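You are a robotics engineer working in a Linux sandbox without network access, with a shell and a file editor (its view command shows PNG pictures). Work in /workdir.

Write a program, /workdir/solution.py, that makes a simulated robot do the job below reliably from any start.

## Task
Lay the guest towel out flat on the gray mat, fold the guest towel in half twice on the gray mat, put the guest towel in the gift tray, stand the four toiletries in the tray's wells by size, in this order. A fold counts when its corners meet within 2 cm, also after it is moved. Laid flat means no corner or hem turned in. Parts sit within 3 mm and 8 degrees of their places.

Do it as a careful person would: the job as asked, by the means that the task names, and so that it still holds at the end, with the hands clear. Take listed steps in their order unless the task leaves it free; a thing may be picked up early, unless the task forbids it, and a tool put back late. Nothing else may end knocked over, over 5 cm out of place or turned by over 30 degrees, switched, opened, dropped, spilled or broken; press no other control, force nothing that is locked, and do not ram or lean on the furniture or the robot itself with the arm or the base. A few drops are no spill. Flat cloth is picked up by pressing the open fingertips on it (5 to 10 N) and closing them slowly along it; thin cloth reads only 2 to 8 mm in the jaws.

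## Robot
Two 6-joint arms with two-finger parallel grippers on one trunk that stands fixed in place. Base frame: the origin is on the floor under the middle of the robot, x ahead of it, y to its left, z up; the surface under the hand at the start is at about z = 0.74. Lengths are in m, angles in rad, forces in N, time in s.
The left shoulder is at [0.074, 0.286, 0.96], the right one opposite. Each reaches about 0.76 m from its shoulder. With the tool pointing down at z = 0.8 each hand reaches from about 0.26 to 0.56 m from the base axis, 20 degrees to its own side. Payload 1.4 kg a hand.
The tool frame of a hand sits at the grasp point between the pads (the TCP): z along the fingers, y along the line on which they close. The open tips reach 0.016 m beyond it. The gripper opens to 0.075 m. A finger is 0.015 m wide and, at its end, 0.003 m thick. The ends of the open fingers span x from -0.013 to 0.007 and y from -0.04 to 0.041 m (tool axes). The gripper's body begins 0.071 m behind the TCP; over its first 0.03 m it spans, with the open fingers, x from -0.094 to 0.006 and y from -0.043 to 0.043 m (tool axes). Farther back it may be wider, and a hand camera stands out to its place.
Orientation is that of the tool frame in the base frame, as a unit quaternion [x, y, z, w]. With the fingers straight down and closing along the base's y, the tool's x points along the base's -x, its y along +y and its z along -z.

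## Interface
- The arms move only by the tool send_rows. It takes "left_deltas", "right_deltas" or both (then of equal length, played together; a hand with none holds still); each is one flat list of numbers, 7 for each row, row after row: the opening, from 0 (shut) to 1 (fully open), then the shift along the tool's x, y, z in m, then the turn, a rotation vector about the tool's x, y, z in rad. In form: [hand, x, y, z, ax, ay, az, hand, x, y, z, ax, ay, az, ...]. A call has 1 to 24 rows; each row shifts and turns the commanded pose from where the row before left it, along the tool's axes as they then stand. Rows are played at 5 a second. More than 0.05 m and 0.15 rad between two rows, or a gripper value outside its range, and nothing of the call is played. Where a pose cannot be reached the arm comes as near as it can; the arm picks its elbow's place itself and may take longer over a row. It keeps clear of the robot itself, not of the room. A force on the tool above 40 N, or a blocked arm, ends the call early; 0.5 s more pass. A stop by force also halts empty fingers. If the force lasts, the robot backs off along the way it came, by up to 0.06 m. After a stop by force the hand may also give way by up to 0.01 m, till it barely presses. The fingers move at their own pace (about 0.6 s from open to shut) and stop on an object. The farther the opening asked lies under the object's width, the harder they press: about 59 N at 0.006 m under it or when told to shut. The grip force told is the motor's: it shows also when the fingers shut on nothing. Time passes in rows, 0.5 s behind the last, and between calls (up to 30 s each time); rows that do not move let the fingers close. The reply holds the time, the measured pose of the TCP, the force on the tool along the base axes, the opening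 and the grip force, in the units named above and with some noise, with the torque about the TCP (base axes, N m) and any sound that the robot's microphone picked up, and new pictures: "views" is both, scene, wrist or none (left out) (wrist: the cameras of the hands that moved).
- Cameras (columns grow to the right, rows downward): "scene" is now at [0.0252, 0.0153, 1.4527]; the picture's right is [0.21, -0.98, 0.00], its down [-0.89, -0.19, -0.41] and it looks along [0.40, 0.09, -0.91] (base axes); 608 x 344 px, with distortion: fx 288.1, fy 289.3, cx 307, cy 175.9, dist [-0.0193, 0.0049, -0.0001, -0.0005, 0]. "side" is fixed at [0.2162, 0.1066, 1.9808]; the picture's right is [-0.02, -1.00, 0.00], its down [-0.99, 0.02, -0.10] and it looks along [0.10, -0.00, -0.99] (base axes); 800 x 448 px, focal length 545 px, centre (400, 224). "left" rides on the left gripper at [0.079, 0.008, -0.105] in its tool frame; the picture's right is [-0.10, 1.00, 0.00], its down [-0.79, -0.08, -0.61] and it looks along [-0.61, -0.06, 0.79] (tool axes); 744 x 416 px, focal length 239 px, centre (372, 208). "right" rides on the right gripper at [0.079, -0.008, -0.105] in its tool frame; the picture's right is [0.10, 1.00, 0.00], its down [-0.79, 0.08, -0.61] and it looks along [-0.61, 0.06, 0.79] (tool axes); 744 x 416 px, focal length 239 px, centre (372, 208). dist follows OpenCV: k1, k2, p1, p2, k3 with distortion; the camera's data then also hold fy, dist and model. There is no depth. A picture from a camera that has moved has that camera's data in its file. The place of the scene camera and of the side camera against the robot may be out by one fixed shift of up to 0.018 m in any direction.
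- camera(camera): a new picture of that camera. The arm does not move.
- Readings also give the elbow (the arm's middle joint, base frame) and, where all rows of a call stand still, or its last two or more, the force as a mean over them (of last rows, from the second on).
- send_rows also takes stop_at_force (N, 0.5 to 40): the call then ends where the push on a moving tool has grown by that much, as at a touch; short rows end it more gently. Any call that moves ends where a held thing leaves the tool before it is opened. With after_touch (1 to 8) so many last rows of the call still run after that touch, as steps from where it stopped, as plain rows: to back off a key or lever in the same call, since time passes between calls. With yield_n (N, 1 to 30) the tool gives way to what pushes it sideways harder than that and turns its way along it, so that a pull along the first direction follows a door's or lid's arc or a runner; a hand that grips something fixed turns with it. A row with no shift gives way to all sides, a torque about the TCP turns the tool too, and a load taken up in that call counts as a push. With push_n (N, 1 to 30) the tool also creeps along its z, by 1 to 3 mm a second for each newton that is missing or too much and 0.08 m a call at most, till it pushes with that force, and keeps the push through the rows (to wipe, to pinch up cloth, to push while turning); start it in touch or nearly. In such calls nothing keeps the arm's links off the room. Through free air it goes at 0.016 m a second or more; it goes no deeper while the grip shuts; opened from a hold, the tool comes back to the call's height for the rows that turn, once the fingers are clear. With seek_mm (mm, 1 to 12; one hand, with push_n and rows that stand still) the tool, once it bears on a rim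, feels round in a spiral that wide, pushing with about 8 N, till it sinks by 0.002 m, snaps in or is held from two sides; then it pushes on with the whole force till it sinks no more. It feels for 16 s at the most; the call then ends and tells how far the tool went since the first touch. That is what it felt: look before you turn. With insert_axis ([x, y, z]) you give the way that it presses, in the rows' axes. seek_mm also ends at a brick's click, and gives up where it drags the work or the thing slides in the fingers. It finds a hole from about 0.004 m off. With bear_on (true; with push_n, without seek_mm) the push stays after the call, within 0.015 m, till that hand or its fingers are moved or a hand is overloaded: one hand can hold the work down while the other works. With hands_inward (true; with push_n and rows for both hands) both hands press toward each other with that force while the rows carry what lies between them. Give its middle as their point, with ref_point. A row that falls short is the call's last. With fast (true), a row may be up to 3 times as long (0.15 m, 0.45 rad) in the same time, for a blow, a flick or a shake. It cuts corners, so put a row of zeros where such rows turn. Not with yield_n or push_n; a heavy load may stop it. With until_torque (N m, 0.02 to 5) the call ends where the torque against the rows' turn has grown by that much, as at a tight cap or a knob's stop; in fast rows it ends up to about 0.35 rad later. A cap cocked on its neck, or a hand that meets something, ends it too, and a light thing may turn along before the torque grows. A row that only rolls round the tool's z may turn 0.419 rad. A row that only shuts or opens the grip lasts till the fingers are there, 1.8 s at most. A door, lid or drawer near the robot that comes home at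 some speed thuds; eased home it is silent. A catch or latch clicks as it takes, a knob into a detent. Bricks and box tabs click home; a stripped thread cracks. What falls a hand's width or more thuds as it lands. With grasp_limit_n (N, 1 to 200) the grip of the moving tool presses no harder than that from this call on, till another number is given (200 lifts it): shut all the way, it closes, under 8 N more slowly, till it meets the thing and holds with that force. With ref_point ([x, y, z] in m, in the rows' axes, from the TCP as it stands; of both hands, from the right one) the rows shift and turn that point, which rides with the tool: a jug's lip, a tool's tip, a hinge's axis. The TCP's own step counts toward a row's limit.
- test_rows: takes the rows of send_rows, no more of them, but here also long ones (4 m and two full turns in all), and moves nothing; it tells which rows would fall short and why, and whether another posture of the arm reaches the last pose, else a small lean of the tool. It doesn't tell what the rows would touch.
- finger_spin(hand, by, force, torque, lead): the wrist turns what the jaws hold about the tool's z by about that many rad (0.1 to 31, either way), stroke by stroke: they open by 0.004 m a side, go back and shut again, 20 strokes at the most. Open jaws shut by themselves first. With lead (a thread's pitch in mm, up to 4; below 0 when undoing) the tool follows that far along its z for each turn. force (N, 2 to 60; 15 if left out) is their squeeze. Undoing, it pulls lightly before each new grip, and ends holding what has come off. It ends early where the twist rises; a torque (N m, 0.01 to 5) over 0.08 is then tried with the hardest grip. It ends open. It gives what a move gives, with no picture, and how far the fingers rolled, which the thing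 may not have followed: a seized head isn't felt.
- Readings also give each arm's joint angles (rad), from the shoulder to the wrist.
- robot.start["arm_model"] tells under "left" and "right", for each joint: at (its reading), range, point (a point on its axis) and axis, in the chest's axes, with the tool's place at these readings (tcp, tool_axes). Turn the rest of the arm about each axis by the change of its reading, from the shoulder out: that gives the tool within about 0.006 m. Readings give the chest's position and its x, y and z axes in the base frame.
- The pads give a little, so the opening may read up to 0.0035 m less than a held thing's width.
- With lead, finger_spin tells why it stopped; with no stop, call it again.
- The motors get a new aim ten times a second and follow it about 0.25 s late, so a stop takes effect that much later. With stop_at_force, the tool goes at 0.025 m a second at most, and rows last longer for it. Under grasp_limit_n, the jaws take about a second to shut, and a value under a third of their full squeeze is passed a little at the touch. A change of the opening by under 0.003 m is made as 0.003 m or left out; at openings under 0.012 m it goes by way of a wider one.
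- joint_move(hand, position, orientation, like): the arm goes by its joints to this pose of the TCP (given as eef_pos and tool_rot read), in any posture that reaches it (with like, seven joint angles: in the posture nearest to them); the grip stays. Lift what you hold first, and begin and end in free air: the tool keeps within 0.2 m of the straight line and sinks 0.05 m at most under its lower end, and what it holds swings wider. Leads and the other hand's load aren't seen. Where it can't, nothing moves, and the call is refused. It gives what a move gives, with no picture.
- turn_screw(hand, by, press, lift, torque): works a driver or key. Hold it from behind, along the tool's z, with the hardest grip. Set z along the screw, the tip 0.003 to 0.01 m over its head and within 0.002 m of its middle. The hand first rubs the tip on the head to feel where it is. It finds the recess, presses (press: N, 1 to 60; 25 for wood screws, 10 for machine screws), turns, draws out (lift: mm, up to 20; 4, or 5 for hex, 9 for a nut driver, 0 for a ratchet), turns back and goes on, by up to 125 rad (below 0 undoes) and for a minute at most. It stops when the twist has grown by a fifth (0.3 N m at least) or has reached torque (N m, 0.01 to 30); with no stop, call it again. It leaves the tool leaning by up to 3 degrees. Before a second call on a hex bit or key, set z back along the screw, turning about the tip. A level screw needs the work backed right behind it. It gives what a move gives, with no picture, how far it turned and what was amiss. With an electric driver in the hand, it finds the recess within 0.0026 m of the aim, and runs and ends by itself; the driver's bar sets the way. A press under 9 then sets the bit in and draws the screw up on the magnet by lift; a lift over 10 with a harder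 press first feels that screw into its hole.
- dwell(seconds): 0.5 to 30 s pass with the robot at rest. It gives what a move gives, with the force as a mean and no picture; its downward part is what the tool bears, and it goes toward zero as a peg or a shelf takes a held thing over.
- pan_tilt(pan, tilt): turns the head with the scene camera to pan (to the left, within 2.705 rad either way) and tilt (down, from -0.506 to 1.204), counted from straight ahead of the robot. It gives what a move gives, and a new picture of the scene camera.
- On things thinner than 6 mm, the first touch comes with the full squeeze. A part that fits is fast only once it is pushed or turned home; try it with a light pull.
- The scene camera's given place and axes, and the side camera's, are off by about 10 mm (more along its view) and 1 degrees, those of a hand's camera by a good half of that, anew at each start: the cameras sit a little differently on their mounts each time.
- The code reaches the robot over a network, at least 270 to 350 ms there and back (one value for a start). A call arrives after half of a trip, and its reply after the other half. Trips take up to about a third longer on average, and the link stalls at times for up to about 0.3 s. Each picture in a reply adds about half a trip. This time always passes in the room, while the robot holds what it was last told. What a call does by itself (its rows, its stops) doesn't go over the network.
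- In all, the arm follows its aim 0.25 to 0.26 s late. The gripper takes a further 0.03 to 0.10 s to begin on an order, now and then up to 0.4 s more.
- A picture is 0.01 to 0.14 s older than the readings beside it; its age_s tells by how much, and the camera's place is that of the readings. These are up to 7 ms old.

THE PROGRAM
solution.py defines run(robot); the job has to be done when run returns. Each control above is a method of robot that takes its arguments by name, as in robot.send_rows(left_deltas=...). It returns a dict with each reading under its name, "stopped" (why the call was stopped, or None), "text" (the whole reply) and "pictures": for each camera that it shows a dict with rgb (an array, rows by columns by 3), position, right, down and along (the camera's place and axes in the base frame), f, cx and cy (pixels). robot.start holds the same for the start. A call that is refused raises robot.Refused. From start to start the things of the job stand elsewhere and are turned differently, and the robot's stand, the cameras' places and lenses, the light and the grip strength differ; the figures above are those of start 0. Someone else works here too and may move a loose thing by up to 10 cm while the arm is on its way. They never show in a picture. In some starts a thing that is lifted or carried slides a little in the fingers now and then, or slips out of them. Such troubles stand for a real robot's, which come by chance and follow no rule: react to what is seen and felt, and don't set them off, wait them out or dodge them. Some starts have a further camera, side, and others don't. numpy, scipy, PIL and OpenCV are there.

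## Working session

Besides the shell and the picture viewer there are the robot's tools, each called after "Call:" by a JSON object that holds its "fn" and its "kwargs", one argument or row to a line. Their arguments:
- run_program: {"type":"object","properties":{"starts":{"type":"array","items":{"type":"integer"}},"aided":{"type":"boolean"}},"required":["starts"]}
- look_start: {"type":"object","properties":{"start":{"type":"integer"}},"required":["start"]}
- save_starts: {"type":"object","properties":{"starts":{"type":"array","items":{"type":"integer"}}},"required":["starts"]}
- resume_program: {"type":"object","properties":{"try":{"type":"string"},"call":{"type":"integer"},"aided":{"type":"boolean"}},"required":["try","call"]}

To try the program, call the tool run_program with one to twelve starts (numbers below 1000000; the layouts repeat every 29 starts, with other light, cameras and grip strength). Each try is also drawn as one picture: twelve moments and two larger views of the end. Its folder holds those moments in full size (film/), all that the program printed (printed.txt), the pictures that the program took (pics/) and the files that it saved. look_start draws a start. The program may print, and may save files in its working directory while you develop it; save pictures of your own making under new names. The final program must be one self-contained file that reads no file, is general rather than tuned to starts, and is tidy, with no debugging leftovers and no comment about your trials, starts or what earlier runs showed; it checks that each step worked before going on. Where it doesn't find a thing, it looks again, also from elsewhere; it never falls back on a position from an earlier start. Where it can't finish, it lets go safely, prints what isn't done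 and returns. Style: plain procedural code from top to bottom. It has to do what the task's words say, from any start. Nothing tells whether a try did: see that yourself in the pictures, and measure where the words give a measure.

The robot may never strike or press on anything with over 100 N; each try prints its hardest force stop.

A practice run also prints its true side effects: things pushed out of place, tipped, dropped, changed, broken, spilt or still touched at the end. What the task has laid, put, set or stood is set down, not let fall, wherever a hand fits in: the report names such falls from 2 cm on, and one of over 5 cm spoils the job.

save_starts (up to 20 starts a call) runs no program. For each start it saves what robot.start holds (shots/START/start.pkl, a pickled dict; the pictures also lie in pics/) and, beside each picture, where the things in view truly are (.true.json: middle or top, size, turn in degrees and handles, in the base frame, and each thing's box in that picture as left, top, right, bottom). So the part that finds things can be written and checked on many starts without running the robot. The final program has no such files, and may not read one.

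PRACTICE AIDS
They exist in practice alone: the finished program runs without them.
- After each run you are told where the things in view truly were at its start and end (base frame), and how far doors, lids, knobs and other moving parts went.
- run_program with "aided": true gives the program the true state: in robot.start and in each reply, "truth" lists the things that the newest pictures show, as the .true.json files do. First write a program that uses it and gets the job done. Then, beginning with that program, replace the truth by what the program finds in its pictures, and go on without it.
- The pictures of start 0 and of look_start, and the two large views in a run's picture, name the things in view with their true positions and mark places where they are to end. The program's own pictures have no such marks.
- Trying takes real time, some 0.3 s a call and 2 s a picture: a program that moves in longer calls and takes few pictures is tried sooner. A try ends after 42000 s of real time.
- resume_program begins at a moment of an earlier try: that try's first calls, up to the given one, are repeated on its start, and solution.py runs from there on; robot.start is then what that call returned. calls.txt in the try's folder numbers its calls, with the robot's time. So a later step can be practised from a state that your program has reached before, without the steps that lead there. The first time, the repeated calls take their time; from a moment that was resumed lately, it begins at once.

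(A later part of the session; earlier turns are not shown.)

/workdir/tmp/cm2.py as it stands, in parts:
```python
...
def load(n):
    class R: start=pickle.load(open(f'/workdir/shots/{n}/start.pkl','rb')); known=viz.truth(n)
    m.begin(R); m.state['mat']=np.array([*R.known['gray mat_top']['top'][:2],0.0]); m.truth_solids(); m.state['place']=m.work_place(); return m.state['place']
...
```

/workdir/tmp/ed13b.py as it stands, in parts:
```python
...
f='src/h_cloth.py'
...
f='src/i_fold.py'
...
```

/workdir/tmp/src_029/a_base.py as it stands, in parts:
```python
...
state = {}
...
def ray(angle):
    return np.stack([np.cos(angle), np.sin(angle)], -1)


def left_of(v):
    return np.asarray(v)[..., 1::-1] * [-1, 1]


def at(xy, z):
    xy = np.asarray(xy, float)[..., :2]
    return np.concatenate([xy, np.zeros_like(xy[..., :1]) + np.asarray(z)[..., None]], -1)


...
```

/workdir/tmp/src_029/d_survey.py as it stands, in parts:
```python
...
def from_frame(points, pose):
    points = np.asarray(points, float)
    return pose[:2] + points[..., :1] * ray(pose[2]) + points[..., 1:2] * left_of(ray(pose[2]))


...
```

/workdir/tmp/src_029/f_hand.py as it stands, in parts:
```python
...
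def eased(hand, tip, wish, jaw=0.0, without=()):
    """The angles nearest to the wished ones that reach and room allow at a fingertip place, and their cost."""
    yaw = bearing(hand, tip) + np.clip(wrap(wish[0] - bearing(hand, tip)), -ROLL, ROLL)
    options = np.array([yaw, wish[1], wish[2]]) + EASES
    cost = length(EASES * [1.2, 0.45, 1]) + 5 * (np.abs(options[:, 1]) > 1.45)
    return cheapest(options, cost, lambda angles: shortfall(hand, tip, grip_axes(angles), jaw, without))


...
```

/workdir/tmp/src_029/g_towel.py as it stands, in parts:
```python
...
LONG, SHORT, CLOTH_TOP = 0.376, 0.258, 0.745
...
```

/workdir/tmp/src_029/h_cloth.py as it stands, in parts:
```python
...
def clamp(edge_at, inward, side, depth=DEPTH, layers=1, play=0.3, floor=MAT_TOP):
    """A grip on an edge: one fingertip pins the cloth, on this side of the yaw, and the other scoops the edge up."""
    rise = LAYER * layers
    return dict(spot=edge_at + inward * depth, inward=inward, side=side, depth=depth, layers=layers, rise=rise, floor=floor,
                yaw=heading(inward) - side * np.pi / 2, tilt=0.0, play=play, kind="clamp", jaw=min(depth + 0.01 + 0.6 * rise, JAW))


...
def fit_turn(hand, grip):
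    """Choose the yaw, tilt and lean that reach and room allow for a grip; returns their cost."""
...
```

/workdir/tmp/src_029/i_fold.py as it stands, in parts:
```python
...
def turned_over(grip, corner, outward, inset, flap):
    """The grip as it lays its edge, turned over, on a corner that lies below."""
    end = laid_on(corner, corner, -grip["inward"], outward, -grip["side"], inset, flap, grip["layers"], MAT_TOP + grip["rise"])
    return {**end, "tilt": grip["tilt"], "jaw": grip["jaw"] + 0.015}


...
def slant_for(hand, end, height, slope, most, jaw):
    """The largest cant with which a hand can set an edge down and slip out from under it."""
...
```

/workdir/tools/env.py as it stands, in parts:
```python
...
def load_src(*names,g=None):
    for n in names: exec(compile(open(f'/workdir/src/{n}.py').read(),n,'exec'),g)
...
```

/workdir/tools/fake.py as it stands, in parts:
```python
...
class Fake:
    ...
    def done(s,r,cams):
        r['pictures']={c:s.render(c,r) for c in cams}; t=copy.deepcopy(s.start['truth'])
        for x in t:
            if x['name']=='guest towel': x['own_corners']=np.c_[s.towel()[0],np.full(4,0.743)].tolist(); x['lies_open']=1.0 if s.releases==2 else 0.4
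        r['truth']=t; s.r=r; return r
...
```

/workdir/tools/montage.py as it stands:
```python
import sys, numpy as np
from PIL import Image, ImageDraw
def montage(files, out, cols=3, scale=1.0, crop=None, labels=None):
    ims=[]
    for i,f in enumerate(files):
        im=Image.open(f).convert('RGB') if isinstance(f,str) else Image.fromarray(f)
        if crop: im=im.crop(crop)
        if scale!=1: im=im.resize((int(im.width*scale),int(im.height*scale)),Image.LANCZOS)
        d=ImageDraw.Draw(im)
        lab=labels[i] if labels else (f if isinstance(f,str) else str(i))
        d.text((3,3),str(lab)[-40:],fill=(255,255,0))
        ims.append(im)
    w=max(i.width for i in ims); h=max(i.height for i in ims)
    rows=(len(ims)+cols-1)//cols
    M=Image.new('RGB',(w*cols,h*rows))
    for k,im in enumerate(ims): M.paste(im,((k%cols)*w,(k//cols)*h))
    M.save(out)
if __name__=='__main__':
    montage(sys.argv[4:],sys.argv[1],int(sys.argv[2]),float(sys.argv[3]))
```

View /workdir/tmp/m.png

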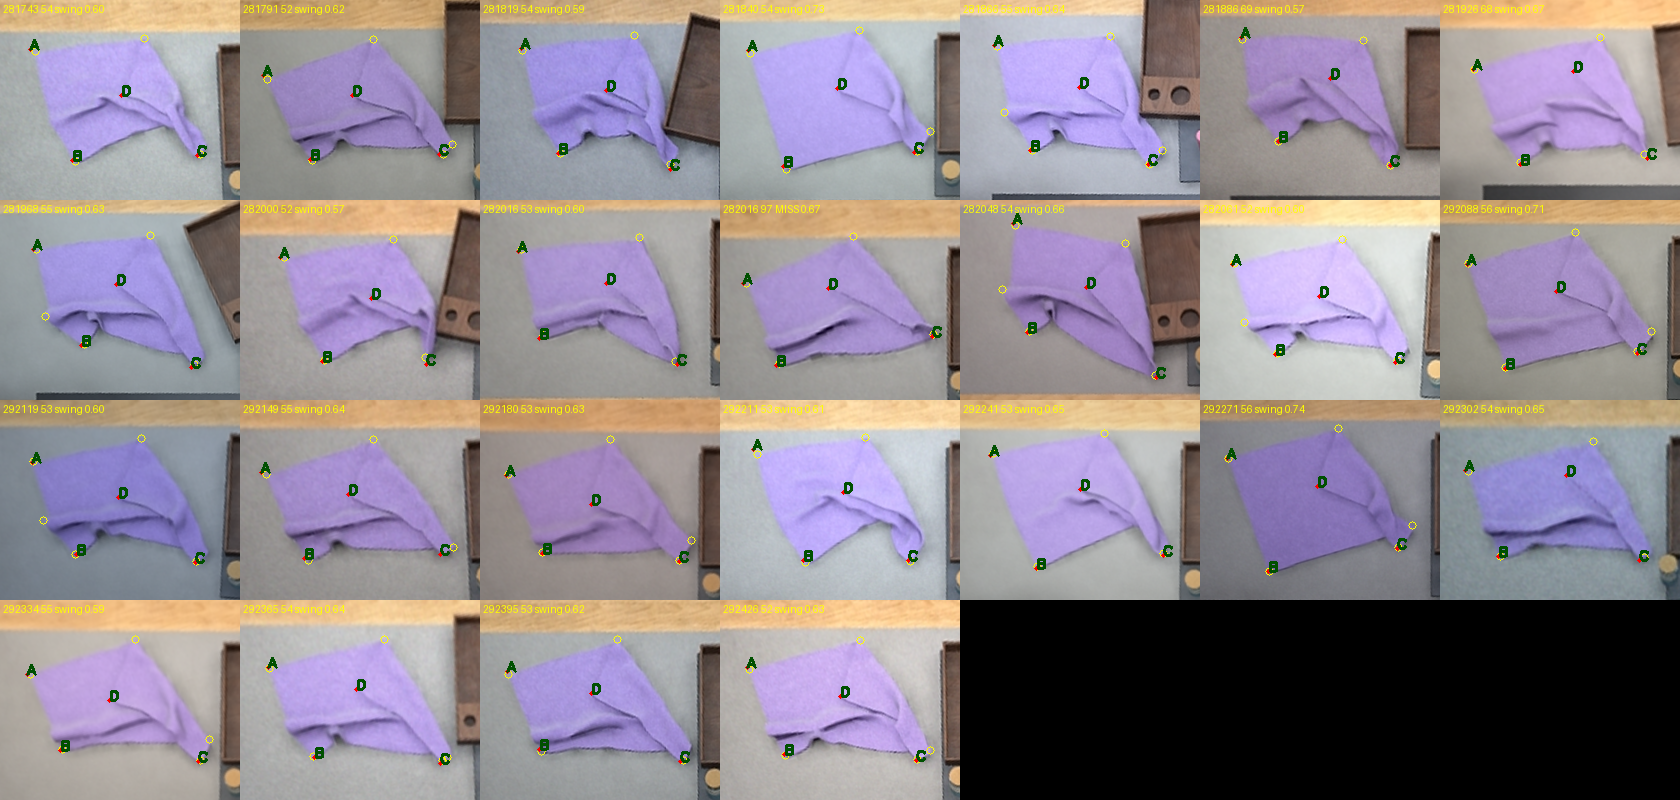

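```bash
cd /workdir && cat > tmp/t1.py <<'E'
import sys,pickle,re,glob
sys.path.insert(0,'/workdir/tools')
from env import *
g=globals(); load_src('a_base','b_move','c_see','d_survey','e_tray','f_hand','g_towel','h_cloth','i_fold',g=g)
def log(*a): pass
L=pickle.load(open('/workdir/tmp/looks.pkl','rb')); done=set()
for o in L:
    if o['run'] in done or o['place'] is None or o['run']<'028': continue
    done.add(o['run']); state.clear(); state.update(o['st']); P=o['place']; state['place']=P
    out=[]
    for dx,dy in((0,0),(0,0.05),(0,0.1),(-0.04,0.05)):
        stays=from_frame([0.15+dx,-LONG/2+dy],P); along=-left_of(ray(P[2]))
        grip=clamp(from_frame([0.15-0.027+dx,LONG/2+dy],P),along,-1,0.05,2,play=0.15); c=fit_turn('left',grip)
        end=turned_over(grip,stays,left_of(along),0.027,0.04); end['turn']=np.array([grip['turn'][0],grip['turn'][1],0.0])
        out.append('%.2f(%.1f t%.2f)'%(slant_for('left',end,0.016,0.15,1.1,0.026),c,grip['turn'][1]))
    top=from_frame([0.13,LONG/2+0.08],P)
    print(o['run'][-4:],int(o['run'].split('start')[1])%29,P[:2].round(2),*out,[ (z,np.round(eased('left',at(top,0.745+z),(1.0,0,0),0.004)[0],1).tolist(),round(eased('left',at(top,0.745+z),(1.0,0,0),0.004)[1],1)) for z in (0.47,)])
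E
python tmp/t1.py
```

```text
1743 3 [0.26 0.32] 0.75(0.0 t0.00) 0.80(0.0 t0.00) 1.05(0.0 t0.00) 0.80(0.0 t0.00) [(0.47, [1.1, -1.1, 0.4], np.float64(0.7))]
1791 22 [0.25 0.27] 0.55(0.0 t0.00) 0.75(0.0 t0.00) 0.90(0.0 t0.00) 0.80(0.0 t0.00) [(0.47, [1.1, -1.0, 0.3], np.float64(0.6))]
1819 21 [0.29 0.41] 0.75(0.1 t0.10) 0.85(0.3 t0.30) 0.95(0.5 t0.50) 0.85(0.2 t0.15) [(0.47, [1.1, -1.4, 0.3], np.float64(0.7))]
1840 13 [0.25 0.31] 0.65(0.0 t0.00) 0.80(0.0 t0.00) 0.95(0.0 t0.00) 0.80(0.0 t0.00) [(0.47, [1.1, -1.1, 0.3], np.float64(0.6))]
1866 10 [0.26 0.43] 0.65(0.1 t0.05) 0.80(0.3 t0.25) 1.00(0.5 t0.50) 0.85(0.1 t0.10) [(0.47, [1.2, -1.4, 0.2], np.float64(0.8))]
1886 1 [0.26 0.37] 0.70(0.0 t0.00) 0.95(0.1 t0.05) 1.00(0.2 t0.25) 0.95(0.0 t0.00) [(0.47, [1.2, -1.3, 0.2], np.float64(0.7))]
1926 12 [0.26 0.36] 0.70(0.0 t0.00) 0.80(0.1 t0.05) 0.95(0.2 t0.20) 0.95(0.0 t0.00) [(0.47, [1.1, -1.3, 0.3], np.float64(0.7))]
1968 25 [0.26 0.42] 0.75(0.1 t0.05) 0.90(0.2 t0.20) 1.00(0.5 t0.40) 1.05(0.1 t0.10) [(0.47, [1.1, -1.4, 0.3], np.float64(0.7))]
2000 28 [0.26 0.4 ] 0.70(0.0 t0.00) 0.80(0.2 t0.15) 1.05(0.4 t0.35) 0.85(0.1 t0.05) [(0.47, [1.2, -1.2, 0.4], np.float64(0.7))]
2016 15 [0.29 0.4 ] 0.70(0.2 t0.15) 0.75(0.3 t0.30) 1.00(0.5 t0.45) 0.75(0.2 t0.20) [(0.47, [1.1, -1.4, 0.3], np.float64(0.7))]
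2048 18 [0.28 0.4 ] 0.75(0.1 t0.05) 0.80(0.2 t0.25) 1.00(0.5 t0.45) 0.85(0.1 t0.10) [(0.47, [1.2, -1.4, 0.2], np.float64(0.7))]
2061 2 [0.26 0.33] 0.65(0.0 t0.00) 0.80(0.0 t0.00) 1.05(0.1 t0.10) 0.85(0.0 t0.00) [(0.47, [1.1, -1.3, 0.2], np.float64(0.6))]
2088 0 [0.26 0.26] 0.45(0.0 t0.00) 0.60(0.0 t0.00) 0.75(0.0 t0.00) 0.70(0.0 t0.00) [(0.47, [1.1, -1.0, 0.3], np.float64(0.6))]
2119 2 [0.26 0.33] 0.65(0.0 t0.00) 0.80(0.0 t0.00) 1.00(0.1 t0.10) 0.85(0.0 t0.00) [(0.47, [1.1, -1.2, 0.3], np.float64(0.6))]
2149 3 [0.26 0.32] 0.75(0.0 t0.00) 0.80(0.0 t0.00) 1.05(0.0 t0.00) 0.80(0.0 t0.00) [(0.47, [1.1, -1.1, 0.4], np.float64(0.7))]
2180 5 [0.26 0.35] 0.70(0.0 t0.00) 0.85(0.0 t0.00) 1.05(0.2 t0.15) 0.80(0.0 t0.00) [(0.47, [1.1, -1.1, 0.4], np.float64(0.7))]
2211 7 [0.25 0.25] 0.55(0.0 t0.00) 0.70(0.0 t0.00) 0.85(0.0 t0.00) 0.75(0.0 t0.00) [(0.47, [1.1, -1.0, 0.3], np.float64(0.6))]
2241 8 [0.26 0.36] 0.75(0.0 t0.00) 0.80(0.0 t0.00) 1.05(0.2 t0.15) 0.80(0.0 t0.00) [(0.47, [1.1, -1.3, 0.3], np.float64(0.7))]
2271 9 [0.26 0.26] 0.45(0.0 t0.00) 0.60(0.0 t0.00) 0.75(0.0 t0.00) 0.65(0.0 t0.00) [(0.47, [1.1, -1.0, 0.3], np.float64(0.6))]
2302 11 [0.28 0.32] 0.60(0.0 t0.00) 0.80(0.0 t0.00) 0.95(0.1 t0.05) 0.45(0.0 t0.00) [(0.47, [1.3, -1.1, 0.2], np.float64(0.6))]
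2334 14 [0.26 0.36] 0.75(0.0 t0.00) 0.80(0.0 t0.00) 1.05(0.2 t0.15) 0.80(0.0 t0.00) [(0.47, [1.2, -1.1, 0.3], np.float64(0.7))]
2365 16 [0.26 0.25] 0.40(0.0 t0.00) 0.55(0.0 t0.00) 0.70(0.0 t0.00) 0.65(0.0 t0.00) [(0.47, [1.1, -1.0, 0.2], np.float64(0.5))]
2395 17 [0.28 0.31] 0.60(0.0 t0.00) 0.75(0.0 t0.00) 0.95(0.1 t0.05) 0.80(0.0 t0.00) [(0.47, [1.1, -1.0, 0.4], np.float64(0.6))]
2426 19 [0.28 0.33] 0.65(0.0 t0.00) 0.80(0.0 t0.00) 1.05(0.2 t0.15) 0.80(0.0 t0.00) [(0.47, [1.1, -1.1, 0.4], np.float64(0.7))]
```

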